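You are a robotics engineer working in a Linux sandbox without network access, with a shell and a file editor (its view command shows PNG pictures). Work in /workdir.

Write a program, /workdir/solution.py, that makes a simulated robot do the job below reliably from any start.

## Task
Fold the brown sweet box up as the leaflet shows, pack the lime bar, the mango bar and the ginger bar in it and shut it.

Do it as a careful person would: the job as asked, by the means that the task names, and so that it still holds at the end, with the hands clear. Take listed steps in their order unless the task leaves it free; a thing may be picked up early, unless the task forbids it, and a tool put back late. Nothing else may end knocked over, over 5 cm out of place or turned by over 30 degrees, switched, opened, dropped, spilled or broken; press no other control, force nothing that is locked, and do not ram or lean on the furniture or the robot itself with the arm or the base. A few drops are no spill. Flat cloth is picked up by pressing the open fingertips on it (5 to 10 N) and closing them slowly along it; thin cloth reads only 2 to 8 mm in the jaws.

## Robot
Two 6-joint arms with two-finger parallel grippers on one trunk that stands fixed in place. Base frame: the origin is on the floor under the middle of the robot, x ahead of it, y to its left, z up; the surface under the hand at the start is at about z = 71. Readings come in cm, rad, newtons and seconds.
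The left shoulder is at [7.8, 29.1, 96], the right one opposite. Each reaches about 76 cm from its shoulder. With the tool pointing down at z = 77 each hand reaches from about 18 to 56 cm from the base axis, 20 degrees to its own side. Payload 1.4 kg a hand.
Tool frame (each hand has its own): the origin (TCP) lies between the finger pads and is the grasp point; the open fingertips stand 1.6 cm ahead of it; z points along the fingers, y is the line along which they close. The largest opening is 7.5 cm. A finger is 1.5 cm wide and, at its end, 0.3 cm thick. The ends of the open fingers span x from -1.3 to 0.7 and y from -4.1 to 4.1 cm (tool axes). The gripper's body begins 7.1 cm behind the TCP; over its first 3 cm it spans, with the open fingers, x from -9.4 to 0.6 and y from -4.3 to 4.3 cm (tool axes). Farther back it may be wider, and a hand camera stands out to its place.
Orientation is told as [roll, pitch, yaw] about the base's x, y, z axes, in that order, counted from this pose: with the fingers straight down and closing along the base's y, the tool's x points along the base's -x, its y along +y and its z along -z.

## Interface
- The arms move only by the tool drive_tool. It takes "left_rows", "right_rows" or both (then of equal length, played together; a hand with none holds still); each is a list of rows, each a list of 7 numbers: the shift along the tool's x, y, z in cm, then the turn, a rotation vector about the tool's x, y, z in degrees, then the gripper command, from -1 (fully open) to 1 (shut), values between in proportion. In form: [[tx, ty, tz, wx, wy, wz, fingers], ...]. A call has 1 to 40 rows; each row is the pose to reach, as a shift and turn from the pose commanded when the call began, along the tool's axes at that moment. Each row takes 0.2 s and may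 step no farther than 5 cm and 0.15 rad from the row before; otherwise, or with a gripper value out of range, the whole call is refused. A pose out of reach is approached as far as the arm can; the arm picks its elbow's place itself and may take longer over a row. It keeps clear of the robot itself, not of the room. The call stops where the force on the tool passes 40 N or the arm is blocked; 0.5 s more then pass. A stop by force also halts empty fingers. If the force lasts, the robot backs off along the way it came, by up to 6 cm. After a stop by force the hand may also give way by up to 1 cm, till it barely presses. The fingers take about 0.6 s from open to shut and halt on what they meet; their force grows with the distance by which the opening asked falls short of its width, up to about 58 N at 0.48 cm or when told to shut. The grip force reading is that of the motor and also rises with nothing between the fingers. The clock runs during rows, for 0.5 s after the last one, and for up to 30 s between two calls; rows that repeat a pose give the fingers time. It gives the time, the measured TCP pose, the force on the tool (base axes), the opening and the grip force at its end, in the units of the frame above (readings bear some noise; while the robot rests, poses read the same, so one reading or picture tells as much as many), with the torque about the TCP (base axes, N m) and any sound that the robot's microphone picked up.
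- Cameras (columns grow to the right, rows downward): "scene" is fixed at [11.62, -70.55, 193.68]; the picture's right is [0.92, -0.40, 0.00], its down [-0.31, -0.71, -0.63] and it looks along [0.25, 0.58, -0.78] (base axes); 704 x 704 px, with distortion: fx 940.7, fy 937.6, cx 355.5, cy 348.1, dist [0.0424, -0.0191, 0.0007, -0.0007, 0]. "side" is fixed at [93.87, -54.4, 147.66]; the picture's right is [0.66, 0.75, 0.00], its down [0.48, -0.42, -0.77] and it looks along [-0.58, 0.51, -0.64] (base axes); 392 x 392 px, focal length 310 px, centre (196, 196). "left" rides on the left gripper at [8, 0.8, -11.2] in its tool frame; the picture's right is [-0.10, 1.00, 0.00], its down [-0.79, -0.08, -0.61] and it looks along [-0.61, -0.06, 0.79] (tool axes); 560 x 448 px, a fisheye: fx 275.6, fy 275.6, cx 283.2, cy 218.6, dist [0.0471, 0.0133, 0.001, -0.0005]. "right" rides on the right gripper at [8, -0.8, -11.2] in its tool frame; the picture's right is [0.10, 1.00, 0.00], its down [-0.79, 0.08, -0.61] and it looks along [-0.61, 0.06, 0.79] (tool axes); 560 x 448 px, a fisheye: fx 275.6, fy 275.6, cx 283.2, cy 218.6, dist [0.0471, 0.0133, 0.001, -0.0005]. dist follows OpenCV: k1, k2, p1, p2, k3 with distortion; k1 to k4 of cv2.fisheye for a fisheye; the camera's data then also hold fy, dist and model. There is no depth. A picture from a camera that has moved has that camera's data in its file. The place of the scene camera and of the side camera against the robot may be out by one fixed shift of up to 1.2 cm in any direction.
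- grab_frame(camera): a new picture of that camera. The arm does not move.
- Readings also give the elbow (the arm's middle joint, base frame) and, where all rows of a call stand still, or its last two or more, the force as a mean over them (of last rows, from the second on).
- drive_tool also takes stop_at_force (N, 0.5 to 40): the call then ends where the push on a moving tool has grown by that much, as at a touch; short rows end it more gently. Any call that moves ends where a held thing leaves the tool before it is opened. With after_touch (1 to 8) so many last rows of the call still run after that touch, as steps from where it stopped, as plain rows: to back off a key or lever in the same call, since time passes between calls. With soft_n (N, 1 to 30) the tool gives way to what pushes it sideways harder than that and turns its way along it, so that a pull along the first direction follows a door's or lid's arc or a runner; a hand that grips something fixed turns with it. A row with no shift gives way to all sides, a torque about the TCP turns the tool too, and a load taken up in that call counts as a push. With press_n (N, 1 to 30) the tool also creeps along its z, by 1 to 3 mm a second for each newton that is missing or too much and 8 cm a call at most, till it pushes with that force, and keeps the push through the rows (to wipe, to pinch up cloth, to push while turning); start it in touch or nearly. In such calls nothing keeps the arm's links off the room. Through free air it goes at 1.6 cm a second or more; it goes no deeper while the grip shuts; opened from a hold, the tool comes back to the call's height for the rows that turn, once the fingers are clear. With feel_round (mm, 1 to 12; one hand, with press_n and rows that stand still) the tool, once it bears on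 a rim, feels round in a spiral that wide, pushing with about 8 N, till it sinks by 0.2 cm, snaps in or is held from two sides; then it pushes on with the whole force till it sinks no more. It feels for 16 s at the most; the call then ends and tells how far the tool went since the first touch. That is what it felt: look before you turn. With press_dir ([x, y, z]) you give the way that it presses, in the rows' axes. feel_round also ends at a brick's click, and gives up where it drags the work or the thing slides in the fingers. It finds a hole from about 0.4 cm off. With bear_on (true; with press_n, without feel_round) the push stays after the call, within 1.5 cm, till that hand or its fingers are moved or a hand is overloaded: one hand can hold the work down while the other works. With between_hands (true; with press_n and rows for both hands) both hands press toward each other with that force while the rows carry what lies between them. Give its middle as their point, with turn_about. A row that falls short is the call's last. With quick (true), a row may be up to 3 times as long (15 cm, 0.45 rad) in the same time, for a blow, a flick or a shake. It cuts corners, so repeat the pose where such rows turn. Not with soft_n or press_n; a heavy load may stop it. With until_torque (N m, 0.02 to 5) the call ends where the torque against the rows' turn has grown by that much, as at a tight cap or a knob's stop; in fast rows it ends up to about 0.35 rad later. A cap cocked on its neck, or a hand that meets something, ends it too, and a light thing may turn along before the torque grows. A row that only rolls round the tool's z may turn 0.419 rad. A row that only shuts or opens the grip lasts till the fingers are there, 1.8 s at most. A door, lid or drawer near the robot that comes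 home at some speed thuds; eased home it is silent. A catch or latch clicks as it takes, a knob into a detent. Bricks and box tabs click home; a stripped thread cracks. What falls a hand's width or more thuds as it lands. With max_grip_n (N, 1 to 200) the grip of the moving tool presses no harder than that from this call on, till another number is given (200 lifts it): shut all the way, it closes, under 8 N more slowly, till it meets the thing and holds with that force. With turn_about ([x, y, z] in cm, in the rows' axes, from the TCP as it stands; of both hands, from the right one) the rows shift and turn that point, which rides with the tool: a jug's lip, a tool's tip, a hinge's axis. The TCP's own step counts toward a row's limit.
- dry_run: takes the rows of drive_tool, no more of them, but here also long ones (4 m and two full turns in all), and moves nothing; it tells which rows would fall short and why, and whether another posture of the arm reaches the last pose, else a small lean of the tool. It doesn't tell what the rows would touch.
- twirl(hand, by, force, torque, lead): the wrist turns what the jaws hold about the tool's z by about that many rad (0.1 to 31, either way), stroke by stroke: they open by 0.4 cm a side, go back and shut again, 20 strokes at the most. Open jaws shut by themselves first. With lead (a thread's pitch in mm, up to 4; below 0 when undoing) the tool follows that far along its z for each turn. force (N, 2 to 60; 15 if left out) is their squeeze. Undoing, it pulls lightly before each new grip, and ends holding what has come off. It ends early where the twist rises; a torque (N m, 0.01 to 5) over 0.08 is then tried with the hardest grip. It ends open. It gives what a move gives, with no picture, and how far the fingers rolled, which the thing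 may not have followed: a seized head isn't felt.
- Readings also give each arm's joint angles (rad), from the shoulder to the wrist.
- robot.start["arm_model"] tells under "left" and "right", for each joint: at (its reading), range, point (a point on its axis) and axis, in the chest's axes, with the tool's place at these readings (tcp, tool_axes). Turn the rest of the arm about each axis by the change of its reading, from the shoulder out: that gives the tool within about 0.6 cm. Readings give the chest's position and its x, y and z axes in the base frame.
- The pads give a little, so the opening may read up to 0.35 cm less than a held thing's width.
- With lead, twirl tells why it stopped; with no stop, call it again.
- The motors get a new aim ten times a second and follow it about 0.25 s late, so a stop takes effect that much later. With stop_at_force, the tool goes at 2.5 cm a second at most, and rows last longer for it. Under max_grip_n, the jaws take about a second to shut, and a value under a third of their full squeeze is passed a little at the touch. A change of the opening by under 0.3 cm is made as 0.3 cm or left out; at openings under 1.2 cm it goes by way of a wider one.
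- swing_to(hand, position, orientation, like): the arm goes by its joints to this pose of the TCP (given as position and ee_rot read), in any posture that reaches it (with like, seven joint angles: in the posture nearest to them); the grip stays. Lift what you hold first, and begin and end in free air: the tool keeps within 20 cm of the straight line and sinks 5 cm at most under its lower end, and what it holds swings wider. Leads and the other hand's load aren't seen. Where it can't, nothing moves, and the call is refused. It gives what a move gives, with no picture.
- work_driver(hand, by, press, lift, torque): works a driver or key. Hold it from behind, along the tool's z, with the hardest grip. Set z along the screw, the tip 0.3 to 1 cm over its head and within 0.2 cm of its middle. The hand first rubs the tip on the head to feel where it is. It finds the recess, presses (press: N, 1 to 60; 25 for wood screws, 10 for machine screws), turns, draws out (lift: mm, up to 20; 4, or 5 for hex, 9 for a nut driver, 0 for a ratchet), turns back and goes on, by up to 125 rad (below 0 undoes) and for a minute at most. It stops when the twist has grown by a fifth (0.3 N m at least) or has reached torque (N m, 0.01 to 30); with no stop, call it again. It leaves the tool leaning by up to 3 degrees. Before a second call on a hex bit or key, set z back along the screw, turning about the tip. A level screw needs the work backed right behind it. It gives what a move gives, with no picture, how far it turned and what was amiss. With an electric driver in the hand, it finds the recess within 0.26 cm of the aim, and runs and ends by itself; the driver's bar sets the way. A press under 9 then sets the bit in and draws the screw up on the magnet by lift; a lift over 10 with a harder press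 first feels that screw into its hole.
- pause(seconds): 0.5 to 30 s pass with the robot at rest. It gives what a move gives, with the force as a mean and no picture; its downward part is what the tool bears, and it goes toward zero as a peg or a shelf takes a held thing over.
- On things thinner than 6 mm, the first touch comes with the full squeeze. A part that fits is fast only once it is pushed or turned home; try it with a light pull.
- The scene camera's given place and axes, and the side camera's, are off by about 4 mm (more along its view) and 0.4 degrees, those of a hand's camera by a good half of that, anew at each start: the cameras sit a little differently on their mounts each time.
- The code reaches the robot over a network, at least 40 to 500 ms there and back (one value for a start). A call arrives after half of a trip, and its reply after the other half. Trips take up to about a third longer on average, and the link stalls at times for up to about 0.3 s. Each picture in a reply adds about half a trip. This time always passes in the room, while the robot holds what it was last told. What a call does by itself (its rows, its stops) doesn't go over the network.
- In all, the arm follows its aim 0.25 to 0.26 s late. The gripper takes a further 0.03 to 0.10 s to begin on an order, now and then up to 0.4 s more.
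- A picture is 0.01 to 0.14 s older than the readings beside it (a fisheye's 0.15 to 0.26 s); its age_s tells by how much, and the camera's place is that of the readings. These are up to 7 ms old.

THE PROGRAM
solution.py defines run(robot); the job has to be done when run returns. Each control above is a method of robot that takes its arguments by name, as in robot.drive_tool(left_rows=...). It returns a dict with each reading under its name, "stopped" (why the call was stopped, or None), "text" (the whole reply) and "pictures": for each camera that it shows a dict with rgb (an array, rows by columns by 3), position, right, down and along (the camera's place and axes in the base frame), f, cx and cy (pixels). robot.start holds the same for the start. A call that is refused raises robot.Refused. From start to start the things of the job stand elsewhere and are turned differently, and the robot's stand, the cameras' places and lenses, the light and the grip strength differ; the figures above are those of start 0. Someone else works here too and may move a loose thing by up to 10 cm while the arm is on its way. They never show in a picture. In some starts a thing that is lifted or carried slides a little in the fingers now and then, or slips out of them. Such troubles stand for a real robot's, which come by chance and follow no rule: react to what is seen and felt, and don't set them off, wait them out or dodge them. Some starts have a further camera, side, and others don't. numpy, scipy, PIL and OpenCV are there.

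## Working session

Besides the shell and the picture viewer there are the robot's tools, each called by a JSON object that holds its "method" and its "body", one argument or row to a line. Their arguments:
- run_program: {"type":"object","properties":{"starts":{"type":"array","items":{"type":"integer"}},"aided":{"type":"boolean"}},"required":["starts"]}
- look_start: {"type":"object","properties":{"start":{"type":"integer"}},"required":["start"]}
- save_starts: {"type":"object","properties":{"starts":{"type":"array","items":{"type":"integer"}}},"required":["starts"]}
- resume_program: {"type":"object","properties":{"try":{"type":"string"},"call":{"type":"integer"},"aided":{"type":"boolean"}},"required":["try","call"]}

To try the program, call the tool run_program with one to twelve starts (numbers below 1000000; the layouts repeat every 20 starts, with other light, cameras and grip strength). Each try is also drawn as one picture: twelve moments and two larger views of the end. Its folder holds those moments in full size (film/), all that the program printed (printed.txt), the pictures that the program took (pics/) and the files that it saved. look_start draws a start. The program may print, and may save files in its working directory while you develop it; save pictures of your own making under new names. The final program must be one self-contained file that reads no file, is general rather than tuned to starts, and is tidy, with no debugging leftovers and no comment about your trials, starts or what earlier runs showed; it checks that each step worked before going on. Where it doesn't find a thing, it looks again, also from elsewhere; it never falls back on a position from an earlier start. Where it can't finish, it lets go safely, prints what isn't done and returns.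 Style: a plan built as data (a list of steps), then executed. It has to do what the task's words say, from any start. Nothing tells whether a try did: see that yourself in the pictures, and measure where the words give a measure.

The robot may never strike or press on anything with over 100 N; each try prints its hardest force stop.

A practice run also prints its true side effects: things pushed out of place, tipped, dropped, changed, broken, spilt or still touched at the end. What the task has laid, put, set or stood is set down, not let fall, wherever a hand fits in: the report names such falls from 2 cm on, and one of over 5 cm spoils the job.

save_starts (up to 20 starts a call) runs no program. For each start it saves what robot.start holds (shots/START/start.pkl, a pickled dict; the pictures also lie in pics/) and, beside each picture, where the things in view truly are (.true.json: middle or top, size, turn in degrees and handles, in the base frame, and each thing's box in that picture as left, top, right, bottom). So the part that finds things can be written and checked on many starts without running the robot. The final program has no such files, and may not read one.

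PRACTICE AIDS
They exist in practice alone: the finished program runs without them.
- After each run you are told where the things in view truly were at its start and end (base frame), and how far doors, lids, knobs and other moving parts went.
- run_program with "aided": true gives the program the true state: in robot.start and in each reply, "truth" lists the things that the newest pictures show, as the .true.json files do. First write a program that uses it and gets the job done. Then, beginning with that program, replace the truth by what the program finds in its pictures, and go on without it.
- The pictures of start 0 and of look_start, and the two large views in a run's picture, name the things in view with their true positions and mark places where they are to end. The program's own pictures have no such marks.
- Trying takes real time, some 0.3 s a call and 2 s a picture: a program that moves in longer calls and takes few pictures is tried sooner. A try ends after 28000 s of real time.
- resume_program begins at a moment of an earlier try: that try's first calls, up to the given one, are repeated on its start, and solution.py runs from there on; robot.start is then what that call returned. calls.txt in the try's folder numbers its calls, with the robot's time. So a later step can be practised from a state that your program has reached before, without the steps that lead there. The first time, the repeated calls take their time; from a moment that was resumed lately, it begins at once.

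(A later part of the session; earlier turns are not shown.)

```bash
cd /workdir && wc -l src/*.py && cat src/h_pliers.py
```

```text
    76 src/a_geo.py
   212 src/b_arm.py
   131 src/c_box.py
   253 src/d_fit.py
   146 src/e_world.py
   253 src/f_rig.py
   222 src/h_pliers.py
    74 src/j_slide.py
    81 src/k_ears.py
   231 src/l_front.py
    85 src/m_lid.py
   201 src/n_bars.py
    91 src/o_shut.py
   104 src/p_plan.py
  2160 total


# ---------------------------------------------------------------- folding a flap with one hand

CREASE_STIFFNESS = 0.066
PAD_STIFFNESS = 57


def springs_to(fold):
    """The angle at which a crease comes to rest after it was held at this one."""
    return max(0.0, 0.63 * fold - 7)


def fold_for(rest):
    return (rest + 7) / 0.63


class Pliers:
    """One fingertip pins the panel that lies on the table while the other finger folds its flap up and over.

    Points are (u, z) across the crease: u runs from the crease out along the flat flap.
    """

    STEEP = 38

    def __init__(self, world, panel, along, flip):
        i = BLANK.index[panel]
        self.length, self.width, span, middle = FLAPS[panel]
        self.panel, self.out, self.start = panel, world.axes @ BLANK.out[i], max(0.0, world.angle(panel))
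        self.origin = world.at(*(BLANK.pivot[i] + (middle + along * span) * BLANK.axis[i]))
        self.flip, self.low = flip, self.start < self.STEEP
        self.away = max(0, self.out @ unit((self.origin - world.arms['left'].points[0]) * (1, 1, 0)))
        self.edge, self.press = self.face(self.start, 1)[-1, 0], np.interp(self.start, (18, 30, 45), (25, 20, 18))
        self.pin = np.array([-0.4 if self.low else -min(OPEN - 0.7 - self.edge, self.length + 0.5), HALF_CARD])
        self.level = np.degrees(np.interp(self.start, (3, 10), (-0.26, -0.15)) / (self.edge - self.pin[0]))

    def vector(self, u, z):
        return u * self.out + z * EZ

    def face(self, angle, side):
        """Points on the flap's outer (1) or inner (-1) face."""
        radius = np.linspace(0, self.length, 60)[:, None]
        return radius * (cos(angle), sin(angle)) + side * HALF_CARD * np.array([sin(angle), -cos(angle)])

    def resists(self, angle):
        """The force with which the edge springs back."""
        return CREASE_STIFFNESS * self.width * np.clip(angle - self.start, 0, 0.37 * angle + 7) / self.length

    def way(self, tilt, gap, press=0.0, inward=0.0, lift=0.0, slide=0.0, squeeze=0.0):
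        closing = self.vector(cos(tilt), sin(tilt))
        inward -= self.away * np.clip(tilt / 20, 0, 1) * (inward + 0.15)
        pin = self.origin + self.vector(*(self.pin + (slide, lift + 0.15 * abs(sin(tilt)))))
        R = frame(self.vector(sin(tilt), -cos(tilt)), self.flip * closing)
        return Way(pin + (0.15 + gap / 2) * closing, R, max(0.0, gap - squeeze), -press * self.vector(inward, 1), pin)

    def follow(self, arm):
        """Takes the pin to be where it has got to. Gives the tool's tilt."""
        tip, R = arm.pose()
        closing = self.flip * R[:, 1]
        shift = tip - (0.15 + arm.opening / 2) * closing - self.origin
        self.pin[0] = shift @ self.out
        self.origin = self.origin + (shift - self.pin[0] * self.out) * (1, 1, 0)
        return np.degrees(np.arcsin(closing[2]))

    def down(self):
        gap = min(self.edge - self.pin[0] + (0.7 if self.low else 0.9), OPEN)
        over = self.length * sin(min(self.start + 10, 90)) + 1.5
        ways = [self.way(self.level, gap, lift=lift) for lift in (over, 0.8, -0.3)]
        return ways + [self.way(self.level, gap, 12), self.way(self.level, gap, self.press, 0.1)]

    def roll(self, arm, tilt, gap):
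        """The flap's edge sticks to the pad and rises as the tool rolls."""
        return self.way(tilt, arm.opening, min(self.press, np.interp(tilt, (15, 33), (25, 21))), 0.2).moved(gap=gap)

    def upright(self, arm):
        """The closing pad drives the flap upright."""
        gaps = np.linspace(min(self.edge - self.pin[0], arm.opening), 0.35, 8)
        return [self.way(self.level, gap, 20, 0.3, squeeze=0.4) for gap in gaps]

    def overfold(self, start, goal, most_tilt):
        """Drives a steep flap on and presses it down toward the pin."""
        ways = []
        for angle in np.linspace(start, goal, int(abs(goal - start) / 3) + 2):
            outer, inner = self.face(angle, 1) - self.pin, self.face(angle, -1) - self.pin
            tilt = min(max(self.level, 1.1 * (angle - max(self.start, 78))), heading(outer[34]), most_tilt)
            closing, up = (cos(tilt), sin(tilt)), (-sin(tilt), cos(tilt))
            if ways and (inner @ closing).min() < 0.25:
                break
            gap = (outer[34] @ closing if angle > 155 else (outer[outer @ up > -0.1] @ closing).max(initial=0)) - 0.15
            ways.append(self.way(tilt, gap, np.interp(angle, (70, 110), (17, 21)), 0.25))
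        return ways

    def release(self, arm):
        tilt = self.follow(arm)
        if self.low:
            return [self.way(tilt, min(self.length + 1.6, OPEN), 12)]
        return [self.way(tilt, arm.opening + 0.6, 18), self.way(tilt / 2, OPEN, 14), self.way(0, OPEN, 10)]

    def lookout(self):
        """A place from which the flap's edge is seen against the table."""
        return self.way(0, OPEN, lift=6.5, slide=-14 - self.pin[0])


def plan_pliers(rig, panel):
    """The pliers for the most effective stroke that the left arm can reach, and their greatest tilt."""
    world, options = rig.world, []
    rims = world.rims([panel] + BLANK.borne_by(panel))
    for tilt in (40, 37, 34, 31, 28, 25, 22) if world.angle(panel) < Pliers.STEEP else (31, 27, 24, 20):
        for along in (0, -1, 1):
            for flip in (1, -1):
                pliers = Pliers(world, panel, along, flip)
                checks = [pliers.way(-2, 7, 23), pliers.way(tilt, 4.2, 21, 0.2) if pliers.low else pliers.way(tilt, 3, 19, 0.2)]
                if min(way.clearance(rims) for way in checks) > 0.3:
                    options.append((checks, 0.012 * tilt - 0.025 * abs(along), (pliers, tilt)))
    return rig.choose('left', options, 'the ' + panel)


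def set_down(rig, pliers):
    """Presses the pin on the card, touching down anew where it lands aside. Tells whether it bears."""
    arm, down, shift = rig.arms['left'], pliers.down(), 0
    rig.move('left', down[:2], max_grip_n=35)
    for _ in range(3 * pliers.low):
        shift += (down[1].tip - arm.pose()[0]) @ pliers.out
        rig.move('left', [way.moved(shift * pliers.out) for way in down[1:3]], speed=0.8)
        print('     touch', round(shift, 2), round((arm.pose()[0] - down[2].tip) @ pliers.out, 2))  # DEV
        if abs((arm.pose()[0] - down[2].tip) @ pliers.out) < 0.25:
            break
    return rig.move('left', [way.moved(shift * pliers.out) for way in down[2:]], speed=0.8)


def grip_edge(rig, pliers):
    """Closes on a low flap's edge, which slides the pin into the crease. Tells what the edge does, or None after a stop."""
    arm = rig.arms['left']
    pliers.level -= np.clip(pliers.follow(arm) - pliers.level, -1.5, 1.5)
    width, wanted = pliers.edge - 0.2, np.interp(pliers.start, (3, 13), (16, 22))
    for _ in range(4):
        if arm.gap < width + 0.1 and not rig.move('left', [pliers.roll(arm, pliers.level, width + 0.15)], rest=0):
            return None
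        if not rig.move('left', [pliers.roll(arm, pliers.level, width - wanted / PAD_STIFFNESS)]):
            return None
        pliers.follow(arm)
        tell(rig, 'left', pliers.panel, width)  # DEV
        if arm.grip > 0.72 * wanted:
            break
        if pliers.start > 18 and arm.grip < 6 and arm.opening < pliers.edge - 0.5:
            return 'yields'
        width = arm.gap + (arm.grip / PAD_STIFFNESS if arm.grip > 1 else -0.05)
    return 'resists'


def pry(rig, pliers, goal, most_tilt):
    """Raises a flap that is gripped by its edge while the grip lasts. Gives how far."""
    arm, risen = rig.arms['left'], 0
    most = min(goal - pliers.start, most_tilt - pliers.level)
    while risen < most and arm.grip * (0.4 + sin(pliers.start)) > pliers.resists(pliers.start + risen + 5):
        steps = np.linspace(risen, min(risen + 6, most), 5)[1:]
        if not rig.move('left', [pliers.roll(arm, pliers.level + step, arm.gap) for step in steps], rest=0):
            break
        risen = steps[-1]
    return pliers.start + risen


def press_over(rig, pliers, goal, most_tilt):
    """Folds a steep flap over to the goal, minding where the pin has slid to. Gives how far."""
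    reached = pliers.start
    for angle in (78, 105, goal - 20, goal - 7, goal):
        if angle > reached:
            if not rig.move('left', pliers.overfold(reached, angle, most_tilt), speed=0.6, spin=0.055, rest=2):
                break
            tell(rig, 'left', pliers.panel, angle)  # DEV
            pliers.follow(rig.arms['left'])
            reached = angle
    return reached


def stroke(rig, pliers, goal, most_tilt):
    """Folds a flap as far toward the goal as one stroke can, holds it and lets it go. Gives about how far that was."""
    arm = rig.arms['left']
    edge = set_down(rig, pliers) and (grip_edge(rig, pliers) if pliers.low else 'steep')
    if edge == 'steep':
        reached = press_over(rig, pliers, goal, most_tilt)
    elif edge == 'resists':
        reached = pry(rig, pliers, goal, most_tilt)
    elif edge == 'yields':
        rig.move('left', pliers.upright(arm), speed=0.6, rest=4)
        reached = np.degrees(np.arccos(min(arm.opening / pliers.length, 1)))
    else:
        reached = pliers.start
        rig.move('left', [Way(*arm.pose(), min(arm.opening + 1.5, OPEN))], rest=2)
    tell(rig, 'left', pliers.panel, reached)  # DEV
    if edge:
        rig.wait(4)
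        rig.move('left', pliers.release(arm), speed=0.45)
    rig.lift_off('left', pliers.length + 1.5)
    return reached


def fold_flap(rig, panel, least, goal):
    """Folds a flap toward the goal, stroke by stroke, till it stays at the least angle."""
    world, most = rig.world, min(goal + 12, 176)

    def done():
        return world.beyond(panel, least)

    for _ in range(12):
        place_box(rig)
        if not rig.approach('left', lambda: [plan_pliers(rig, panel)[0].down()], done):
            return
        pliers, most_tilt = plan_pliers(rig, panel)
        reached = stroke(rig, pliers, goal, most_tilt)
        world.stir(0.5, 2)
        world.expect(panel, 90, 6)
        if reached > 130:
            for ear in BLANK.borne_by(panel):
                world.expect(ear, (135 - reached) / 3, 3.9)
        rig.travel('left', pliers.lookout())
        rig.measure('left', panel, max(pliers.start, springs_to(reached)), 6 if pliers.low else 10)
        if done():
            return
        if reached >= goal:
            goal = min(goal + np.clip(fold_for(least + 3) - fold_for(world.angle(panel)), 0, 8), most)
    raise Failed(f'the {panel} does not stay folded')
```

```bash
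cd /workdir && cat src/b_arm.py src/f_rig.py
```

```text
# ---------------------------------------------------------------- the arms

TIP = 1.6
OPEN = 7.5
JOINTS = [0, 1, 3, 4, 5, 6]
WRIST_STOP = 1.44
MOST_BEND = 9.8, 0.31
STIFFNESS = np.array([80, 80, 80, 10, 10, 10.0])
FRICTION = np.radians([0.08, 0.42, 0.3, 0.2, 0.11, 0.11])
SAG = np.radians([0, 0, 0.2, -0.05, 0, 0])
HAND_POINTS = np.array([(x, y, z) for x, z in ((0, 0), (-9.4, -8.7), (1, -8.7)) for y in (-4.3, 4.3)] + [(9.5, 0, -12.5)])
HAND_BALLS = np.array([(-0.5, 0, -1.5, 1.5), (-2.5, 0, -5.5, 3.2), (-1.5, 0, -10.5, 4.5), (-7, 0, -10.5, 4.5),
                       (4, 0, -12.5, 2), (8, 0, -12.7, 2.2), (-4.45, 0, -14.5, 3.8), (-4.45, 0, -18.2, 3.8)])
LINK_MASSES = np.array([1.47, 0.98, 0.47, 0.4, 0.7])


def off_body(balls):
    """How far the balls of a hand and its wrist stay ahead of the robot's own beam."""
    return (balls[:10, 0] - balls[:10, 3]).min() - 14


class Way:
    """A pose of the fingertips, with the opening and the force that they shall exert at a point."""

    def __init__(self, tip, R, gap, force=(0, 0, 0), at=None, straight=True):
        self.tip, self.R, self.gap = np.asarray(tip, float), R, gap
        self.force, self.straight = np.asarray(force, float), straight
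        self.at = self.tip if at is None else np.asarray(at, float)

    def moved(self, shift=(0, 0, 0), gap=None, force=None):
        return Way(self.tip + shift, self.R, self.gap if gap is None else gap,
                   self.force if force is None else force, self.at + shift)

    def clearance(self, points):
        """How far points stay from the fingers and the gripper's body."""
        x, y, z = ((points - self.tip) @ self.R).T
        finger = np.max([z, x - 0.6, 0.7 * (z - x - 0.8), np.abs(y) - self.gap / 2 - 0.3 + 0.23 * z,
                         self.gap / 2 - np.abs(y)], 0)
        body = np.max([z + 8.7, x - 1, -x - 9.4, np.abs(y) - 5], 0)
        return np.minimum(finger, body).min(initial=10)

    def wrench(self):
        return np.r_[self.force, cross(self.at - self.tip, self.force)]


class Arm:
    """Kinematics of one arm. Its errors: 6 joint offsets, 6 of the camera's mount, 4 joints' flex, 3 of its foot."""

    SPREAD = np.r_[0.015, 0.02, 0.02, 0.04, 0.04, 0.04, [0.2] * 3, [0.003] * 3, 0.0007, 0.0007, 0.003, 0.003, 1, 1, 0.5]

    def __init__(self, start, name):
        model, chest = start['arm_model'][name], np.array(start['chest axes']).T
        self.name = name
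        self.zero, self.range = np.array(model['at'])[JOINTS], np.array(model['range'])[JOINTS]
        self.points = np.array(model['point'])[JOINTS] @ chest.T + start['chest position']
        self.axes = unit(np.array(model['axis'])[JOINTS] @ chest.T)
        tcp, self.R0 = self.pose_in(start)
        self.tip0 = tcp + TIP * self.R0[:, 2]
        camera = start['pictures'][name]
        u, _, v = np.linalg.svd(np.column_stack([camera['right'], camera['down'], camera['along']]))
        self.mount = self.R0.T @ u @ v, self.R0.T @ (camera['position'] - self.tip0)
        self.errors = np.r_[np.zeros(12), 0.001, 0.001, 0.008, 0.008, np.zeros(3)]
        self.load = np.zeros(6)
        self.read(start)
        self.command, self.aim, self.gap = self.q.copy(), self.q.copy(), OPEN
        self.drag, self.adrift, self.carried = np.zeros(6), False, None

    def pose_in(self, reply):
        R = Rotation.from_euler('xyz', reply[self.name + '_ee_rot']).as_matrix() @ DOWN
        return np.array(reply[self.name + '_position'], float), R

    def read(self, reply):
        if self.name + '_position' in reply:
            tcp, R = self.pose_in(reply)
            self.q = self.solve(tcp + TIP * R[:, 2], R, np.array(reply[self.name + '_joint angles'])[JOINTS], 1)[0]
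            self.opening, self.grip = reply[self.name + '_finger_gap'], reply[self.name + '_gripper_force']

    def anchor(self):
        """After a stop the robot takes the measured pose for its command."""
        self.command, self.aim, self.load, self.adrift = self.q.copy(), self.q.copy(), np.zeros(6), True

    def chain(self, q):
        """The fingertips' place, the tool's axes, and a point and the axis of each joint."""
        R, t, points, axes = np.eye(3), np.zeros(3), [], []
        for point, axis, angle in zip(self.points, self.axes, q - self.zero):
            points.append(R @ point + t)
            axes.append(R @ axis)
            Q = exp_rot(axis * angle)
            R, t = R @ Q, t + R @ (point - Q @ point)
        return R @ self.tip0 + t, R @ self.R0, np.array(points), np.array(axes)

    def jacobian(self, q):
        tip, _, points, axes = self.chain(q)
        return np.vstack([cross(axes, tip - points).T, axes.T])

    def solve(self, tip, R, q, slack=0.0):
        """Joint angles for a pose, near the given ones, and by how much they miss it."""
        for _ in range(40):
            here, axes_here, points, axes = self.chain(q)
            miss = np.r_[tip - here, 20 * log_rot(R @ axes_here.T)]
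            if np.abs(miss).max() < 0.003:
                break
            J = np.vstack([cross(axes, here - points).T, 20 * axes.T])
            step = np.linalg.solve(J.T @ J + 0.3 * np.eye(6), J.T @ miss)
            step *= min(1, 0.4 / (np.abs(step).max() + 1e-9))
            q = np.clip(q + step, self.range[:, 0] - slack, self.range[:, 1] + slack)
        return q, np.linalg.norm(miss)

    def weight(self, q):
        """The torques of the links' weight."""
        tip, R, points, axes = self.chain(q)
        middles = np.vstack([(points[1:5] + points[2:]) / 2, points[5] + 0.27 * (tip - points[5]) - 1.5 * R[:, 0]])
        moments = cross(middles[None] - points[:, None], -0.0981 * EZ) * LINK_MASSES[:, None]
        carried = np.arange(1, 6)[None] >= np.arange(6)[:, None]
        return ((moments * carried[..., None]).sum(1) * axes).sum(1)

    def offset(self, q, load, errors=None):
        """What the joints truly stand beyond their readings."""
        errors = self.errors if errors is None else errors
        return errors[:6] + np.r_[0, errors[12:16], 0] * (self.weight(q) - load)

    def pose(self, errors=None):
        """Where the fingertips truly are, and the tool's true axes."""
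        errors = self.errors if errors is None else errors
        tip, R = self.chain(self.q + self.offset(self.q, self.load, errors))[:2]
        return tip + errors[16:], R

    def aimed(self):
        """The true joint angles that the arm was last sent to, and their pose."""
        true = self.aim + self.offset(self.aim, self.load)
        tip, R = self.chain(true)[:2]
        return true, tip + self.errors[16:], R

    def camera(self, errors):
        tip, R = self.pose(errors)
        return R @ exp_rot(errors[9:12]) @ self.mount[0], tip + R @ (self.mount[1] + errors[6:9])

    def parts(self):
        """Points round each finger, the gripper's body, its load, the wrist and the forearm, as they truly stand."""
        tip, R = self.pose()
        half = self.opening / 2
        parts = [[(x, sign * y, -h) for h in np.linspace(0, 8.7, 4) for x in (0.6, -0.8 - h) for y in (half, half + 0.3 + 0.23 * h)]
                 for sign in (-1, 1)]
        parts.append([(x, y, z) for x in (-9.4, -4, 0.8) for y in np.linspace(-5, 5, 5) for z in (-8.7, -12, -15, -19)])
        parts += [self.carried] if self.carried is not None else []
        corners = unit([(x, y, z) for x in (-1, 0, 1) for y in (-1, 0, 1) for z in (-1, 0, 1)])
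        wrist = [ball[:3] + ball[3] * corners for ball in self.balls(self.q + self.offset(self.q, self.load))[7:]]
        return [np.array(part) @ R.T + tip for part in parts] + wrist

    def plan(self, way, seed):
        """For a way: the true joint angles, the readings to expect, the torques to exert, and the miss."""
        true, miss = self.solve(way.tip - self.errors[16:], way.R, seed, 0.15)
        J = self.jacobian(true)
        load = 0.01 * J.T @ way.wrench()
        bent = J @ (load / STIFFNESS)
        load /= max(1, np.linalg.norm(bent[:3]) / MOST_BEND[0], np.linalg.norm(bent[3:]) / MOST_BEND[1])
        return true, true - self.offset(true, load), load, miss

    def within_reach(self, way):
        """A way, shifted or made more upright as far as the joints and the robot's body need it."""
        for _ in range(12):
            true, aim, _, miss = self.plan(way, self.seed(way.tip))
            if true[2] < 0.45:
                way = way.moved(1.5 * unit((self.points[0] - way.tip) * (1, 1, 0)))
            elif miss > 0.1 or true[3] > WRIST_STOP or np.minimum(aim - self.range[:, 0], self.range[:, 1] - aim)[:5].min() < 0.02:
                way = Way(way.tip, exp_rot(0.12 * cross(way.R[:, 2], -EZ)) @ way.R, way.gap)
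            elif off_body(self.balls(true)) < 1:
                way = way.moved(EX)
            else:
                break
        return way

    def balls(self, *postures):
        """The middles and radii of balls that fill the hand, the wrist and the forearm."""
        rows = []
        for q in postures:
            tip, R, points, _ = self.chain(q)
            hand = HAND_BALLS[:, :3] @ R.T + tip
            forearm = points[3] + np.linspace(0, 1, 6)[:, None] * (points[2] - points[3])
            middles = np.vstack([hand, points[4] + 0.5 * (points[4] - hand[-1]), forearm])
            rows.append(np.column_stack([middles + self.errors[16:], np.r_[HAND_BALLS[:, 3], [4] * 7]]))
        return np.vstack(rows)

    def room(self, ways=None):
        """The balls that the arm and its command take up, now or along some ways."""
        if ways is None:
            return self.balls(self.aimed()[0], self.command)
        plans = [self.plan(way, self.seed(way.tip)) for way in ways]
        return self.balls(*(q for true, aim, load, _ in plans for q in (true, aim + load / STIFFNESS)))

    def margin(self, ways, other):
        """How far the joints stay from their stops, and the arm from the other's balls; below 0 where they do not."""
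        least = np.inf
        q = self.seed(ways[0].tip)
        for way in ways:
            q, aim, load, miss = self.plan(way, q)
            command = aim + load / STIFFNESS
            room = np.minimum(np.minimum(aim, command) - self.range[:, 0], self.range[:, 1] - np.maximum(aim, command))
            balls = self.balls(q, command)
            apart = np.linalg.norm(balls[:, None, :3] - other[:, :3], axis=2) - balls[:, None, 3] - other[:, 3]
            least = min(least, room.min() - miss, WRIST_STOP - q[3], (min(aim[2], command[2]) - 0.35) / 2,
                        off_body(balls) / 40, (apart.min() - 1.0) / 25)
            if least < -0.1:
                break
        return least

    def seed(self, tip):
        """Joint angles with the tool straight down and the arm heading for a point."""
        swing = np.radians(heading(tip - self.points[0])) * self.axes[0, 2]
        return np.array([swing, 0.5, 1.45, 1.2, np.pi / 2, 0])


# ---------------------------------------------------------------- moving and looking

class Rig:
    """Moves the hands in true coordinates and keeps the filter up to date."""

    def __init__(self, robot):
        self.robot = robot
        self.arms = {hand: Arm(robot.start, hand) for hand in HANDS}
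        self.world = World(self.arms)
        self.clicks, self.holds, self.view, self.place, self.packed = 0, {}, None, None, []

    def take(self, reply):
        for arm in self.arms.values():
            arm.read(reply)
        self.clicks += str(reply.get('heard', '')).count('click')
        return reply

    def wait(self, seconds):
        self.take(self.robot.pause(seconds=seconds))

    def picture(self, hand):
        return self.take(self.robot.grab_frame(camera=hand))['pictures'][hand]

    def here(self, hand):
        arm = self.arms[hand]
        return Way(*arm.aimed()[1:], arm.gap)

    def track(self, arm, ways, speed, spin):
        """The joint commands, openings, expected readings and loads, row by row."""
        true, tip, R = arm.aimed()
        last, rows = (arm.aim + arm.load / STIFFNESS, arm.gap, arm.aim, arm.load), []
        for way in ways:
            count = int(np.linalg.norm(way.tip - tip) / 3) + 1 if way.straight else 1
            spun, gap, load = log_rot(way.R @ R.T), last[1], last[3]
            for s in np.arange(1, count + 1) / count:
                part = Way(tip + s * (way.tip - tip), exp_rot(s * spun) @ R, 0, way.force)
                part.at = part.tip + way.at - way.tip
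                true, aim, wanted, miss = arm.plan(part, true if way.straight else arm.seed(way.tip))
                if miss > 0.5:
                    raise Failed(f'the {arm.name} hand cannot reach {np.round(part.tip)}')
                wanted = load + s * (wanted - load)
                goal = (aim + wanted / STIFFNESS, gap + s * (way.gap - gap), aim, wanted)
                rows += self.between(arm, last, goal, speed, spin)
                last = goal
            tip, R = way.tip, way.R
        aim = arm.aim
        for k, row in enumerate(rows):
            arm.drag, aim = np.clip(arm.drag + (row[2] - aim) / np.radians(0.3), -1, 1), row[2]
            rows[k] = (row[0] + arm.drag * FRICTION - SAG, *row[1:])
        return rows

    @staticmethod
    def between(arm, a, b, speed, spin):
        poses = [arm.chain(a[0] + s * (b[0] - a[0]))[:2] for s in np.linspace(0, 1, 7)]
        steps = [max(np.linalg.norm(p[0] - o[0]) / speed, np.linalg.norm(log_rot(p[1] @ o[1].T)) / spin)
                 for o, p in zip(poses, poses[1:])]
        count = int(6 * max(steps)) + 1
        return [tuple(u + (v - u) * s for u, v in zip(a, b)) for s in np.arange(1, count + 1) / count]

    def send(self, arm, rows, options):
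        tip0, R0 = arm.chain(arm.command)[:2]
        sent = []
        for command, gap, _, _ in rows:
            tip, R = arm.chain(command)[:2]
            shift = (tip - TIP * R[:, 2] - tip0 + TIP * R0[:, 2]) @ R0
            grip = np.clip(1 - 2 * gap / OPEN, -1, 1)
            sent.append([float(v) for v in (*shift, *np.degrees(log_rot(R0.T @ R)), grip)])
        reply = self.take(self.robot.drive_tool(**{arm.name + '_rows': sent}, **options))
        arm.command, arm.gap, arm.aim, arm.load = rows[-1]
        return reply

    def move(self, hand, ways, speed=3.0, spin=0.11, rest=1, hitches=3, **options):
        """Takes a hand along the ways, going on after so many stops at card leaving a pad. Tells whether it got through."""
        arm = self.arms[hand]
        rows = self.track(arm, ways, speed, spin)
        rows += rows[-1:] * rest
        while rows:
            reply = self.send(arm, rows[:40], options)
            if not reply['stopped'] and not any('out of reach' in key for key in reply):
                rows = rows[40:]
                continue
            self.recover(hand, reply)
            slip = re.search(r'row (\d+).*left the tool', reply['stopped'] or '')
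            if not slip or hitches == 0:
                return False
            rows, hitches = rows[min(int(slip[1]), len(rows)) - 1:], hitches - 1
            rows[:1] = self.between(arm, (arm.command, arm.opening, arm.aim, arm.load), rows[0], 1.5, spin)
        return True

    def recover(self, hand, reply):
        """A stop takes the push off both hands. Puts it back on one that holds the box down."""
        other = OTHER[hand]
        self.arms[hand].anchor()
        hold = self.holds.pop(other, None)
        if hold is None:
            self.arms[other].adrift = True
            return
        if np.linalg.norm(reply[other + '_wrist_force']) < 0.4 * np.linalg.norm(hold.force):
            self.arms[other].anchor()
            self.move(other, [hold.moved(force=(0, 0, 0)), hold], speed=1.0)
        self.holds[other] = hold

    def travel(self, hand, way, over=None):
        """Takes a hand to a pose over the top of the box, or else over a given height above the table."""
        arm, here = self.arms[hand], self.here(hand)
        clear = max(self.world.top(), self.world.origin[2] + 2.6) + 1.5 if over is None else self.world.origin[2] + over
        near = np.linalg.norm((way.tip - here.tip)[:2]) < 2 and np.linalg.norm(log_rot(way.R @ here.R.T)) < 0.2
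        if near and not arm.adrift:
            self.move(hand, [way])
            return
        for height in clear + np.arange(0, 13, 3):
            up, above = (arm.within_reach(w.moved(EZ * max(0, height - w.tip[2]), force=(0, 0, 0))) for w in (here, way))
            a, b = arm.plan(up, arm.aimed()[0])[0], arm.plan(above, arm.seed(above.tip))[0]
            poses = [arm.chain(a + s * (b - a))[:2] for s in np.linspace(0, 1, 12)]
            if min((HAND_POINTS @ R.T + tip)[:, 2].min() for tip, R in poses) + arm.errors[18] > clear - 1.2:
                break
        above.straight = False
        self.move(hand, [up, above, way], rest=1 + 2 * arm.adrift)
        for _ in range(3):
            if not arm.adrift and np.abs(arm.q - arm.aim).max() < 0.04:
                break
            arm.command, arm.aim, arm.adrift = arm.command + arm.q - arm.aim, arm.q.copy(), False
            self.move(hand, [way])

    def park(self, hand):
        """Takes a hand out of the other's way."""
        arm = self.arms[hand]
        azimuth = 25 * np.sign(arm.points[0, 1])
        tip = np.r_[arm.points[0, :2] + 24 * np.array([cos(azimuth), sin(azimuth)]), 96]
        if np.linalg.norm(arm.pose()[0] - tip) > 4:
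            self.travel(hand, Way(tip, leaning(azimuth, 0, 0), OPEN))

    def choose(self, hand, options, what, coming=None):
        """The best of several (ways to check, bonus, result) that the arm can reach, clear of the other's ways."""
        arm, now, balls = self.arms[hand], self.here(hand).R, self.arms[OTHER[hand]].room(coming)
        best = (-np.inf, None)
        for ways, bonus, result in sorted(options, key=lambda option: -option[1]):
            bonus -= 0.02 * np.linalg.norm(log_rot(ways[0].R @ now.T))
            if 0.15 + bonus > best[0]:
                room = arm.margin(ways, balls)
                if room > 0.02 and min(room, 0.15) + bonus > best[0]:
                    best = (min(room, 0.15) + bonus, result)
        if best[1] is None:
            raise Failed(f'the {hand} hand cannot reach {what}')
        return best[1]

    def insist(self, hand, way, direction, most):
        """Pushes harder along a direction till the fingertips have got to their place. Gives the way with that push."""
        arm = self.arms[hand]
        for _ in range(3):
            short = (way.tip - arm.pose()[0]) @ direction
            J = direction @ arm.jacobian(arm.q)[:3]
            push = np.clip(way.force @ direction + short / (0.01 * J @ (J / STIFFNESS)), 0, most)
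            if short < 0.12 or push < way.force @ direction + 0.2:
                break
            way = way.moved(force=way.force + (push - way.force @ direction) * direction)
            self.move(hand, [way], speed=0.5)
        return way

    def guide(self, hand, ways, most, more=(0, 0, 0), **options):
        """Takes a hand along the ways, adding the push that keeps the fingertips on them. Gives that push."""
        arm, more = self.arms[hand], np.array(more, float)
        for way in ways:
            for _ in range(4):
                arrived = self.move(hand, [way.moved(force=way.force + more)], **options)
                miss, J = way.tip - arm.pose()[0], arm.jacobian(arm.q)[:3]
                if arrived:
                    before, more = more, more + np.linalg.solve(0.01 * J @ (J / STIFFNESS).T, miss)
                    more /= max(1, np.linalg.norm(more) / most)
                    if np.linalg.norm(miss) < 0.25 or np.linalg.norm(more - before) < 0.2:
                        break
            print('      force', (way.force + more) @ self.world.axes, 'miss', miss @ self.world.axes, end=''); peek(self, hand)  # DEV
        return more

    def lift_off(self, hand, height=5.0):
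        """Takes the push off a hand where it has got to, so that it drags nothing along, and draws it back."""
        here = Way(*self.arms[hand].pose(), self.arms[hand].gap)
        self.holds.pop(hand, None)
        self.move(hand, [here.moved(0.3 * EZ)], speed=1.5, rest=0)
        for back in (-here.R[:, 2], EZ):
            if self.move(hand, [self.arms[hand].within_reach(here.moved(0.3 * EZ + height * back))], speed=2.0):
                return

    def look(self, hand):
        for _ in range(4):
            before = self.arms[hand].q
            self.wait(0.5)
            if np.abs(self.arms[hand].q - before).max() < 0.004:
                break
        self.view = self.world.view(hand, self.picture(hand))
        return self.world.update(hand, self.view)

    def measure(self, hand, panel, angle, spread):
        """Looks for a crease's angle near what is expected, and else at any angle."""
        for allowed in (spread, 40):
            self.world.expect(panel, angle, allowed)
            if self.look(hand) and self.world.doubt(panel) < 4:
                return
        self.world.expect(panel, angle, spread)

    def suppose(self, hand, cases, spread):
        """Takes, of several sets of the creases' angles, the one that the last view bears out best."""
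        def merit(case):
            for panel, angle in case.items():
                self.world.expect(panel, angle, spread)
            return self.world.fit(hand, self.view)[0].merit

        merit(max(cases, key=merit))
        self.world.update(hand, self.view)

    def survey(self, hand):
        """Looks for the box from above, from one place after another."""
        arm = self.arms[hand]
        for x, y, height, roll in ((0, 3, 17, 0), (-4, -6, 20, 35), (-4, 10, 20, -35), (-8, 2, 24, 0)):
            middle = self.world.origin + (x, y, 0)
            azimuth = heading(middle - arm.points[0])
            reach = min(np.linalg.norm((middle - arm.points[0])[:2]) - 6, 44)
            tip = np.r_[arm.points[0, :2] + reach * np.array([cos(azimuth), sin(azimuth)]), middle[2] + height]
            tip[2] = max(tip[2], self.world.top() + 3)
            views = [Way(tip, leaning(azimuth, tilt, roll), OPEN) for tilt in (0, 10, 20, 30)]
            self.travel(hand, self.choose(hand, [([way], -0.03 * k, way) for k, way in enumerate(views)], 'a view of the box'))
            if self.look(hand):
                return
        raise Failed('the box is not to be seen')

    def approach(self, hand, plan, done=lambda: False):
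        """Goes to the first way of a plan and looks, till the plan stays the same. Gives it, or None if the job is done."""
        ways = plan()
        for _ in range(5):
            first = ways[0][0]
            self.travel(hand, first)
            if not self.look(hand):
                self.survey(hand)
                first = self.here(hand)
            if done():
                return None
            ways = plan()
            if np.linalg.norm(ways[0][0].tip - first.tip) < 2 and np.linalg.norm(log_rot(ways[0][0].R @ first.R.T)) < 0.15:
                return ways
        raise Failed('the box does not stay where it is seen')

    def achieve(self, hand, plan, act, done, what, tries=4):
        """Repeats an action, planned anew from a fresh look each time, till a look shows that it has worked."""
        for _ in range(tries):
            ways = self.approach(hand, plan, done)
            if ways is None:
                return
            act(*ways)
            if self.look(hand) and done():
                return
        raise Failed(what)
```

```bash
cd /workdir && cat src/l_front.py src/k_ears.py src/p_plan.py
```

```text
# ---------------------------------------------------------------- the front wall

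LATCHED = {'front wall': 89.5, 'wall top': 78, 'inner wall': 101, 'left side': 88.7, 'right side': 88.7,
           'left front ear': 89.6, 'right front ear': 89.6}
SPRUNG = {'front wall': 53, 'wall top': 28, 'inner wall': 78, 'left side': 85, 'right side': 85}
# The left hand's push on the ridge, and the opening and the hardest grip of the right jaws, one after the other.
RIDGE_WORK = [(10, 0, 6), (18, 0, 6), (25, 0, 6), (25, 0, 30), (25, 0, 6), (25, 1.5, 6), (25, 2.2, 6), (28, 2.2, 6),
              (25, 1.7, 30), (25, 0, 30), (25, 0, 6), (28, 0, 6), (28, 1.2, 6)]


def brace(rig, hand, push):
    """Lets the hand that holds the box down lean against a push along the box's y."""
    way = rig.holds[hand]
    rig.move(hand, [way.moved(force=way.force - push * rig.world.axes[:, 1])], speed=1.0)


def facing(world, flip, y, z, tilt, gap=0.0, push=0.0, press=0.0, x=0.0):
    """Fingers that lean toward the lid, the nearer one with its tip at (x, y, z) of the box."""
    closing = world.axes @ (0, cos(tilt), sin(tilt))
    R = frame(world.axes @ (0, sin(tilt), -cos(tilt)), flip * closing)
    return Way(world.at(x, y, z) + gap / 2 * closing, R, gap, world.axes @ (0, push, -press))


def swinging(world, flip, tilt, middle, angle, radius, inward=0.0, onward=0.0):
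    """Shut fingers at an angle round a crease of the front, pushing toward it and round it."""
    return facing(world, flip, middle[0] - radius * cos(angle), middle[1] + radius * sin(angle), tilt, 0,
                  inward * cos(angle) + onward * sin(angle), inward * sin(angle) - onward * cos(angle))


def plan_front(rig, strokes, what, tilts=(45, 40, 35)):
    options = [([way for ways in strokes(flip, tilt) for way in ways][::2], -0.004 * abs(tilt - tilts[0]), strokes(flip, tilt))
               for flip in (1, -1) for tilt in tilts]
    return rig.choose('right', options, what)


def crease_inner_wall(rig):
    """Pushes the raised inner wall right over, while the front wall, not yet creased, stays down."""
    world = rig.world

    def strokes(flip, tilt):
        def round_crease(*step):
            return swinging(world, flip, tilt, (-12.55, 0.4), *step)

        start = world.angle('inner wall')
        arc = [(30, 3.5, 0, 0.5), (45, 3.4, 0, 1.5), (62, 3.3, 0, 2), (82, 3.1, 0, 2), (105, 3, 0.3, 2), (130, 3, 0.3, 2), (150, 3, 0.3, 2)]
        push = [round_crease(*step) for step in arc if step[0] > start - 8]
        _, y, _ = world.local(world.spot('inner wall', 5.0)[0])
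        low = 1.0 if start < 45 else 2.5
        down = [facing(world, flip, min(y, -13) - 1.5, z, tilt) for z in (8, low)]
        under = [facing(world, flip, -16, low, tilt)] * int(start < 45)
        return down, under + push, [round_crease(angle, 3) for angle in (125, 95, 65)] + [facing(world, flip, -17, 9, tilt)]

    def act(down, push, back):
        brace(rig, 'left', 2)
        rig.move('right', down, speed=1.5, max_grip_n=10)
        rig.guide('right', push, 3, speed=0.7)
        where(rig, 'right'); peek(rig, 'right')  # DEV
        rig.wait(4)
        rig.move('right', back, speed=1.2)
        world.stir(0.5)
        world.expect('inner wall', 85, 15)

    rig.achieve('right', lambda: plan_front(rig, strokes, 'the inner wall'), act, lambda: world.beyond('inner wall', 72),
                'the inner wall does not stay folded')


def crease_front_wall(rig):
    """Takes the upright inner wall by its faces and lifts it till the front wall's crease gives."""
    world = rig.world

    def strokes(flip, tilt):
        def holding(angle, gap, up=0.0):
            lean = tilt - 0.15 * angle
            y, z = -7.15 - 5.4 * cos(angle) - 2.2 * sin(lean), 5.4 * sin(angle) + 2.2 * cos(lean)
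            return facing(world, flip, y - gap / 2 * cos(lean), z - gap / 2 * sin(lean), lean, gap, up * sin(angle), -up * cos(angle), -2.5)

        start = world.angle('front wall')
        around = holding(start, 4.0)
        over = around.moved(-6 * around.R[:, 2])
        return [over, around], [holding(angle, 0, np.interp(angle, (start, 20), (0, 3))) for angle in np.linspace(start, 36, 6)]

    def act(down, lift):
        brace(rig, 'left', 0)
        rig.move('right', down, speed=1.5, max_grip_n=20)
        rig.move('right', lift[:1], rest=6)
        rig.move('right', lift, speed=0.5, rest=3)
        rig.insist('right', lift[-1], unit(lift[-1].force), 8)
        where(rig, 'right'); peek(rig, 'right')  # DEV
        rig.wait(4)
        rig.move('right', lift[3:4], speed=0.8)
        rig.move('right', [Way(*rig.arms['right'].pose(), 4.5)], rest=3)
        rig.lift_off('right', 6.5)
        world.stir(0.5)
        world.expect('front wall', 18, 10)
        world.expect('inner wall', 65, 12)

    rig.achieve('right', lambda: plan_front(rig, strokes, 'the inner wall', (0, 5, 10)), act, lambda: world.beyond('front wall', 11),
                'the front wall does not come up')


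def raise_front(rig):
    """Pushes the shut fingers under the corner of the creased front wall and swings it upright."""
    world = rig.world

    def strokes(flip, tilt):
        start = world.angle('front wall')
        arc = [(8, 5.6, 0.5, 0), (15, 5.0, 1.5, 1), (30, 4.8, 1.5, 2), (50, 4.4, 0.5, 2.5), (70, 4.0, 0, 2.5), (86, 3.8, 0, 2.5)]
        push = [swinging(world, flip, tilt, (-7.45, 0), *step) for step in arc if step[0] > start - 22]
        low = world.local(push[0].tip)[2]
        outer = min(world.local(world.spot('inner wall', out)[0])[1] for out in (0, 5))
        down = [facing(world, flip, outer - 1.5, z, tilt) for z in (8, low)]
        return down, push, [facing(world, flip, y, z, tilt) for y, z in ((-9.5, 3), (-13, 3), (-15, 10))]

    def act(down, push, back):
        brace(rig, 'left', 2.5)
        rig.move('right', down, speed=1.5, max_grip_n=10)
        rig.move('right', push, speed=0.7, rest=3)
        where(rig, 'right'); peek(rig, 'right')  # DEV
        rig.wait(4)
        rig.move('right', back, speed=1.2)
        world.stir(0.5)
        world.expect('front wall', 46, 12)
        world.expect('inner wall', world.angle('inner wall'), 8)

    rig.achieve('right', lambda: plan_front(rig, strokes, 'the front wall'), act, lambda: world.beyond('front wall', 35),
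                'the front wall does not stay up')


def roll_front(rig):
    """One finger stands the front wall up while the other rolls the inner wall over the ears; then they pinch them."""
    world = rig.world

    def strokes(flip, tilt):
        def behind(angle, radius, lean, gap, push, press):
            y, z = -7.15 - radius * cos(angle) - 0.15 * sin(angle), radius * sin(angle) - 0.15 * cos(angle)
            return facing(world, flip, y, z, lean, gap, push, press)

        point, _, normal = world.spot('inner wall', 3.1)
        _, y, z = world.local(point - 1.5 * normal)
        outer = world.local(world.spot('front wall', 4.7)[0])[1]
        first = facing(world, flip, min(y - 3.9 * cos(tilt), outer - 1.5), z - 3.9 * sin(tilt), tilt, 3.9)
        up = [behind(angle, 4.2, tilt, 3.9, 1.8, 0) for angle in np.linspace(world.angle('front wall') + 12, 83, 3)]
        roll = [(83, 3.4, tilt, 3.9, 1.5, 2.5), (82, 2.7, tilt, 4.0, 1, 5), (82, 2.0, 38, 3.9, 0.5, 7), (85, 1.9, 28, 3.2, 0.5, 7),
                (88, 1.8, 17, 2.3, 1, 6), (90, 1.7, 8, 1.6, 1, 4), (90, 1.6, 0, 1.1, 1, 2)]
        return [first.moved(4 * EZ), first], up, [behind(*step) for step in roll]

    down, up, roll = rig.approach('right', lambda: plan_front(rig, strokes, 'the inner wall'))
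    rig.move('right', down, speed=1.5, max_grip_n=30)
    more = rig.guide('right', up, 4, speed=0.8)
    rig.guide('right', roll, 10, more, speed=0.8, spin=0.06)
    where(rig, 'right', 'rolled'); peek(rig, 'right')  # DEV
    return np.sign(roll[-1].R[:, 1] @ world.axes[:, 1])


def pinch_aside(rig, flip):
    """Slides the pinching fingers along the rolled wall, out of the left hand's way. Tells whether they still hold it."""
    world, arm = rig.world, rig.arms['right']

    def pinching(x, lean):
        way = facing(world, flip, -7.2, 1.8, 0, 1.1, x=x)
        return Way(way.tip, turn(world.axes[:, 1], -lean) @ way.R, 1.8)

    rig.move('right', [pinching(0, 0)], rest=3, max_grip_n=6)
    rig.guide('right', [pinching(-2, 20), pinching(-3.5, 40)], 4, speed=0.8, spin=0.06)
    rig.move('right', [Way(*arm.pose(), 0)], rest=7)
    where(rig, 'right', 'pinch'); peek(rig, 'right')  # DEV
    return 0.7 < arm.opening < 1.7


def press_ridge(rig, y):
    """Presses the rolled wall's ridge down, while the right jaws slide the tabs over their slots and ease off."""
    world, right, clicks = rig.world, rig.arms['right'], rig.clicks

    def ridge(y, z):
        options = [Way(world.at(5.5, y, z), leaning(world.yaw - 90, tilt, -45), 0) for tilt in (25, 30, 35)]
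        return rig.choose('left', [([way], -0.2 * k, way) for k, way in enumerate(options)], 'the top of the front wall')

    rig.travel('left', ridge(-4.5, 8.2))
    rig.look('left')
    rig.guide('left', [ridge(y, 6.7)], 2, speed=0.8)
    rig.look('left')
    way, pinch = ridge(y, 5.0), Way(*right.pose(), 0)
    aside = rig.guide('left', [way.moved(0.7 * EZ)], 2, speed=0.8) * (1, 1, 0)
    rig.move('left', [way.moved(force=aside - 3 * EZ)], speed=0.8, rest=3)
    for force, gap, grip in RIDGE_WORK:
        rig.holds['left'] = way.moved(force=aside - force * (EZ + 0.06 * world.axes[:, 1]))
        rig.move('right', [pinch.moved(max(0, gap - 0.9) / 2 * world.axes[:, 1], gap)], rest=4, max_grip_n=grip)
        rig.move('left', [rig.holds['left']], speed=0.5, rest=2)
        where(rig, 'left', (force, gap, grip, right.opening, right.grip)); peek(rig, 'left', 'front wall', 'wall top', 'inner wall')  # DEV
        if rig.clicks > clicks:
            break
    rig.lift_off('left', 6)
    rig.move('right', [pinch], rest=3, max_grip_n=6)
    where(rig, 'right', 'latched'); peek(rig, 'right')  # DEV


def latch_front(rig):
    """Rolls the front wall over the ears till its tabs click home."""
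    world, clicks = rig.world, rig.clicks
    if not world.beyond('front wall', 30):
        raise_front(rig)
    if pinch_aside(rig, roll_front(rig)):
        rig.lift_off('left', 6)
        for panel, angle in {**LATCHED, 'wall top': 56, 'inner wall': 121}.items():
            world.expect(panel, angle, 1.5)
        for y in (-6.7, -6.55, -6.85):
            if rig.clicks == clicks:
                world.stir(0.6, 2, 0.5)
                press_ridge(rig, y)
    if 'left' in rig.holds:
        rig.lift_off('left', 6)
    rig.park('left')
    here = Way(*rig.arms['right'].pose(), 4 if rig.clicks > clicks else OPEN)
    rig.move('right', [here], rest=4)
    rig.move('right', [rig.arms['right'].within_reach(here.moved(7 * EZ))], speed=1.5)
    rig.park('right')
    world.stir(0.6, 2)
    if rig.clicks > clicks:
        for panel, angle in LATCHED.items():
            world.lock(panel, angle)
    else:
        for panel, angle in SPRUNG.items():
            world.expect(panel, angle, 6)
    rig.survey('left')
    if rig.clicks == clicks:
        rig.suppose('left', [{'front wall': wall, 'wall top': top, 'inner wall': inner}
                             for wall in (15, 35, 52) for top, inner in ((0, 65), (0, 85), (28, 78), (45, 68))], 6)
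    if not world.beyond('front wall', 84):
        raise Failed('the tabs of the front wall do not click home')


# ---------------------------------------------------------------- pushing with one hand while the other holds

FINGERS = np.array([(x, y, -h) for h in np.arange(0, 8.1, 0.5) for x in (0.6, -0.8 - h) for y in (-0.3 - 0.23 * h, 0.3 + 0.23 * h)])


def hold_down(rig, hand, y, azimuth, tilt, roll, force):
    """Presses the shut fingers on the middle line of the base, tilted toward an azimuth of the box, and leaves them there."""
    world = rig.world

    def plan():
        point, rims, options = world.at(0, y, HALF_CARD), world.rims(), []
        for more_azimuth in (0, -8, 8, -16, 16, -24, 24):
            for more_tilt in (0, -5, -10):
                R = leaning(world.yaw + azimuth + more_azimuth, tilt + more_tilt, roll)
                way = Way(point - min(FINGERS[:4] @ R.T, key=lambda corner: corner[2]), R, 0, at=point)
                ways = [way.moved(7 * EZ), way.moved(EZ), way.moved(-0.3 * EZ), way.moved(force=-force / 2 * EZ),
                        way.moved(force=-force * EZ)]
                if way.clearance(rims) > 0.6:
                    options.append((ways[::4], -0.002 * abs(more_azimuth) - 0.006 * abs(more_tilt), ways))
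        return [rig.choose(hand, options, 'the base')]

    ways, = rig.approach(hand, plan)
    rig.move(hand, ways[:2], max_grip_n=10)
    for share in (1, 0.75, 0.55):
        pressing = [way.moved(force=share * way.force) for way in ways[2:]]
        if rig.move(hand, pressing, speed=0.8):
            rig.holds[hand] = pressing[-1]
            where(rig, hand, 'hold')  # DEV
            return
    raise Failed(f'the {hand} hand cannot hold the box down')


def plan_ear(rig, hand, ear, goal):
    """Ways that bring the shut fingers down behind an ear, push it round and let it go."""
    world, start, side = rig.world, rig.world.angle(ear), ear.split()[0] + ' side'
    radius, top = (4.6 if 'front' in ear else 3.9), world.origin[2] + 4.6
    toward = heading(world.spot(ear, 0)[0] - rig.arms[hand].points[0])
    rims = world.rims([ear])

    def pushing(R, angle, force=0.0, heights=(1.8, 2.8, 1.5)):
        point, _, normal = world.spot(ear, radius, changed={ear: angle})
        rise = radius * sin(max(angle, 0)) * max(0, cos(world.angle(side)))
        tip = np.r_[point[:2], world.origin[2] + rise + np.interp(angle, (0, 90, goal), heights)]
        fingers = tip + FINGERS @ R.T
        height = top + 6 * sin(max(angle, 0)) * cos(world.angle(side))
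        reach = ((fingers[fingers[:, 2] < height] - point) @ normal).max() + HALF_CARD
        flat = unit(normal * (1, 1, 0))
        return Way(tip - reach * flat / (flat @ normal), R, 0, force * flat, point), reach

    options = []
    for tilt in (0, 12, 22, 32):
        for roll in range(-105, 106, 15):
            R = leaning(toward, tilt, roll)
            ways, reaches = zip(*(pushing(R, angle) for angle in np.linspace(start - 14, goal, 5)))
            if min(way.clearance(rims) for way in ways) > 0.3:
                options.append((ways, -0.03 * reaches[-1] - 0.03 * np.mean(reaches) - 0.002 * tilt, R))
    R = rig.choose(hand, options, 'the ' + ear)
    first = pushing(R, start - 14)[0]
    push = [pushing(R, angle, np.interp(angle, (start, goal), (0.2, 0.6)))[0] for angle in np.arange(goal, start - 10, -10)[::-1]]
    back = [pushing(R, angle, heights=(1.0, 1.1, 1.5))[0] for angle in np.linspace(goal - 10, springs_to(goal) - 22, 6)]
    return [first.moved(6 * EZ), first], push, back + [back[-1].moved(6 * EZ)]


def fold_ear(rig, hand, ear):
    world, side, goals = rig.world, ear.split()[0] + ' side', [148]

    def act(down, push, back):
        rig.move(hand, down, speed=1.5, max_grip_n=10)
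        rig.move(hand, push, speed=1.0)
        rig.insist(hand, push[-1], unit(push[-1].force), 3)
        peek(rig, hand)  # DEV
        rig.wait(4)
        rig.move(hand, back, speed=1.2)
        world.stir()
        world.expect(ear, springs_to(goals[-1]), 20)
        world.expect(side, world.angle(side) - 1, 3.5)
        goals.append(goals[-1] + 4)

    rig.achieve(hand, lambda: plan_ear(rig, hand, ear, goals[-1]), act, lambda: world.beyond(ear, 79), f'the {ear} does not stay folded')


# ---------------------------------------------------------------- the plan

def find_box(rig):
    rig.world.update('left', rig.world.view('left', rig.robot.start['pictures']['left']))
    rig.survey('left')


Place = namedtuple('Place', 'x y yaw slack twist', defaults=(2.2, 6))
Hold = namedtuple('Hold', 'y azimuth tilt roll force')
Step = namedtuple('Step', 'what hand action arguments place hold', defaults=((), None, None))

IN_REACH, FOR_SIDES, FOR_FRONT = Place(45.2, 17.5, 0, 2.8, 90), Place(40.5, 17.5, -10), Place(42.3, 10.5, -10, 1.6)
FOR_WING, FOR_LID = Place(40, 10.5, -10), Place(42, 11.5, -13)
FROM_FRONT, BY_MIDDLE = Hold(-2.5, 75, 36, 90, 12), Hold(1, 75, 36, 90, 14)
FROM_BEHIND, FAR_BEHIND = Hold(2.5, -90, 33, 180, 20), Hold(4.2, -90, 38, 180, 14)

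# Each step: the hand that works, where the box has to stand for it, and how the other hand holds its base down.
PLAN = [
    Step('find the blank', 'left', find_box),
    Step('fold the left side up', 'left', fold_flap, ('left side', 68, 138), IN_REACH),
    Step('press the left side over', 'left', fold_flap, ('left side', 85, 158), FOR_SIDES),
    Step('start the crease of the inner wall', 'left', fold_flap, ('inner wall', 24, 56), FOR_SIDES),
    Step('fold the right side up', 'left', fold_flap, ('right side', 68, 138), FOR_SIDES),
    Step('press the right side over', 'left', fold_flap, ('right side', 85, 158), FOR_SIDES),
    Step('look with the right hand', 'right', Rig.survey, ('right',), FOR_SIDES),
    Step('fold the left back ear in', 'left', fold_ear, ('left', 'left back ear'), FOR_SIDES, FROM_FRONT),
    Step('fold the right back ear in', 'left', fold_ear, ('left', 'right back ear'), FOR_SIDES, FROM_FRONT),
    Step('fold the left front ear in', 'right', fold_ear, ('right', 'left front ear'), FOR_SIDES, FROM_BEHIND),
    Step('fold the right front ear in', 'right', fold_ear, ('right', 'right front ear'), FOR_SIDES, FROM_BEHIND),
    Step('crease the inner wall', 'right', crease_inner_wall, (), FOR_SIDES, FROM_BEHIND),
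    Step('crease the front wall', 'right', crease_front_wall, (), FOR_SIDES, FROM_BEHIND),
    Step('fold the front wall up', 'right', raise_front, (), FOR_SIDES, FROM_BEHIND),
    Step('roll the front wall into its slots', 'right', latch_front, (), FOR_FRONT, FAR_BEHIND),
    Step('fold the right wing in', 'left', fold_flap, ('right lid wing', 85, 166), FOR_WING),
    Step('fold the left wing in', 'left', fold_flap, ('left lid wing', 85, 166), FOR_LID),
    Step('fold the flap of the lid in', 'left', fold_flap, ('lid flap', 54, 113), FOR_LID),
    Step('crease the back wall', 'left', lift_lid, (), FOR_LID, BY_MIDDLE),
    Step('fold the back wall up', 'left', raise_back, (), FOR_LID, BY_MIDDLE),
    Step('pack the lime bar', 'right', pack_bar, ('lime', 4.4), FOR_LID),
    Step('pack the mango bar', 'right', pack_bar, ('mango', 0), FOR_LID),
    Step('pack the ginger bar', 'right', pack_bar, ('ginger', -4.4), FOR_LID),
    Step('shut the box', 'right', shut_box, (), FOR_LID),
]


def prepare(rig, step, before):
    """Brings the box to its place for a step, and the idle hand to its post."""
    idle = OTHER[step.hand]
    if rig.holds and step.hold == before.hold:
        return
    for holder in list(rig.holds):
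        rig.park(OTHER[holder])
        rig.lift_off(holder, 9)
    if rig.place:
        place_box(rig)
    if step.hold:
        rig.park(step.hand)
        hold_down(rig, idle, *step.hold)
    else:
        rig.park(idle)


def clear_hands(rig):
    """Lets go of the card, draws both hands back and parks them."""
    for hand in sorted(HANDS, key=lambda hand: hand in rig.holds):
        arm = rig.arms[hand]
        with suppress(Failed, rig.robot.Refused):
            if arm.grip > 2 and arm.opening > 0.2:
                rig.move(hand, [Way(*arm.pose(), min(arm.opening + 2, OPEN))], rest=3)
            if arm.pose()[0][2] < rig.world.origin[2] + 6:
                rig.lift_off(hand, 8)
        rig.holds.pop(hand, None)
        with suppress(Failed, rig.robot.Refused):
            rig.park(hand)


def carry_out(rig, step, before):
    """Does a step. After a failure it clears the hands, looks at the box anew and sets it straight. Tells whether it worked."""
    rig.place = step.place
    for attempt in range(3):
        try:
            if attempt > 0:
                rig.world.stir(1, 4, 3)
                rig.survey('left')
                rig.place = step.place and step.place._replace(slack=0.6 * step.place.slack, twist=0.7 * step.place.twist)
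            prepare(rig, step, before)
            step.action(rig, *step.arguments)
            return True
        except (Failed, rig.robot.Refused) as trouble:
            print(f'{step.what}: {trouble}')
            clear_hands(rig)
    return False


def run(robot):
    rig = Rig(robot)
    for number, step in enumerate(PLAN):
        if not carry_out(rig, step, PLAN[number - 1]):
            print('Not done:', '; '.join(left.what for left in PLAN[number:]))
            return
        print('Done:', step.what)
    clear_hands(rig)
```

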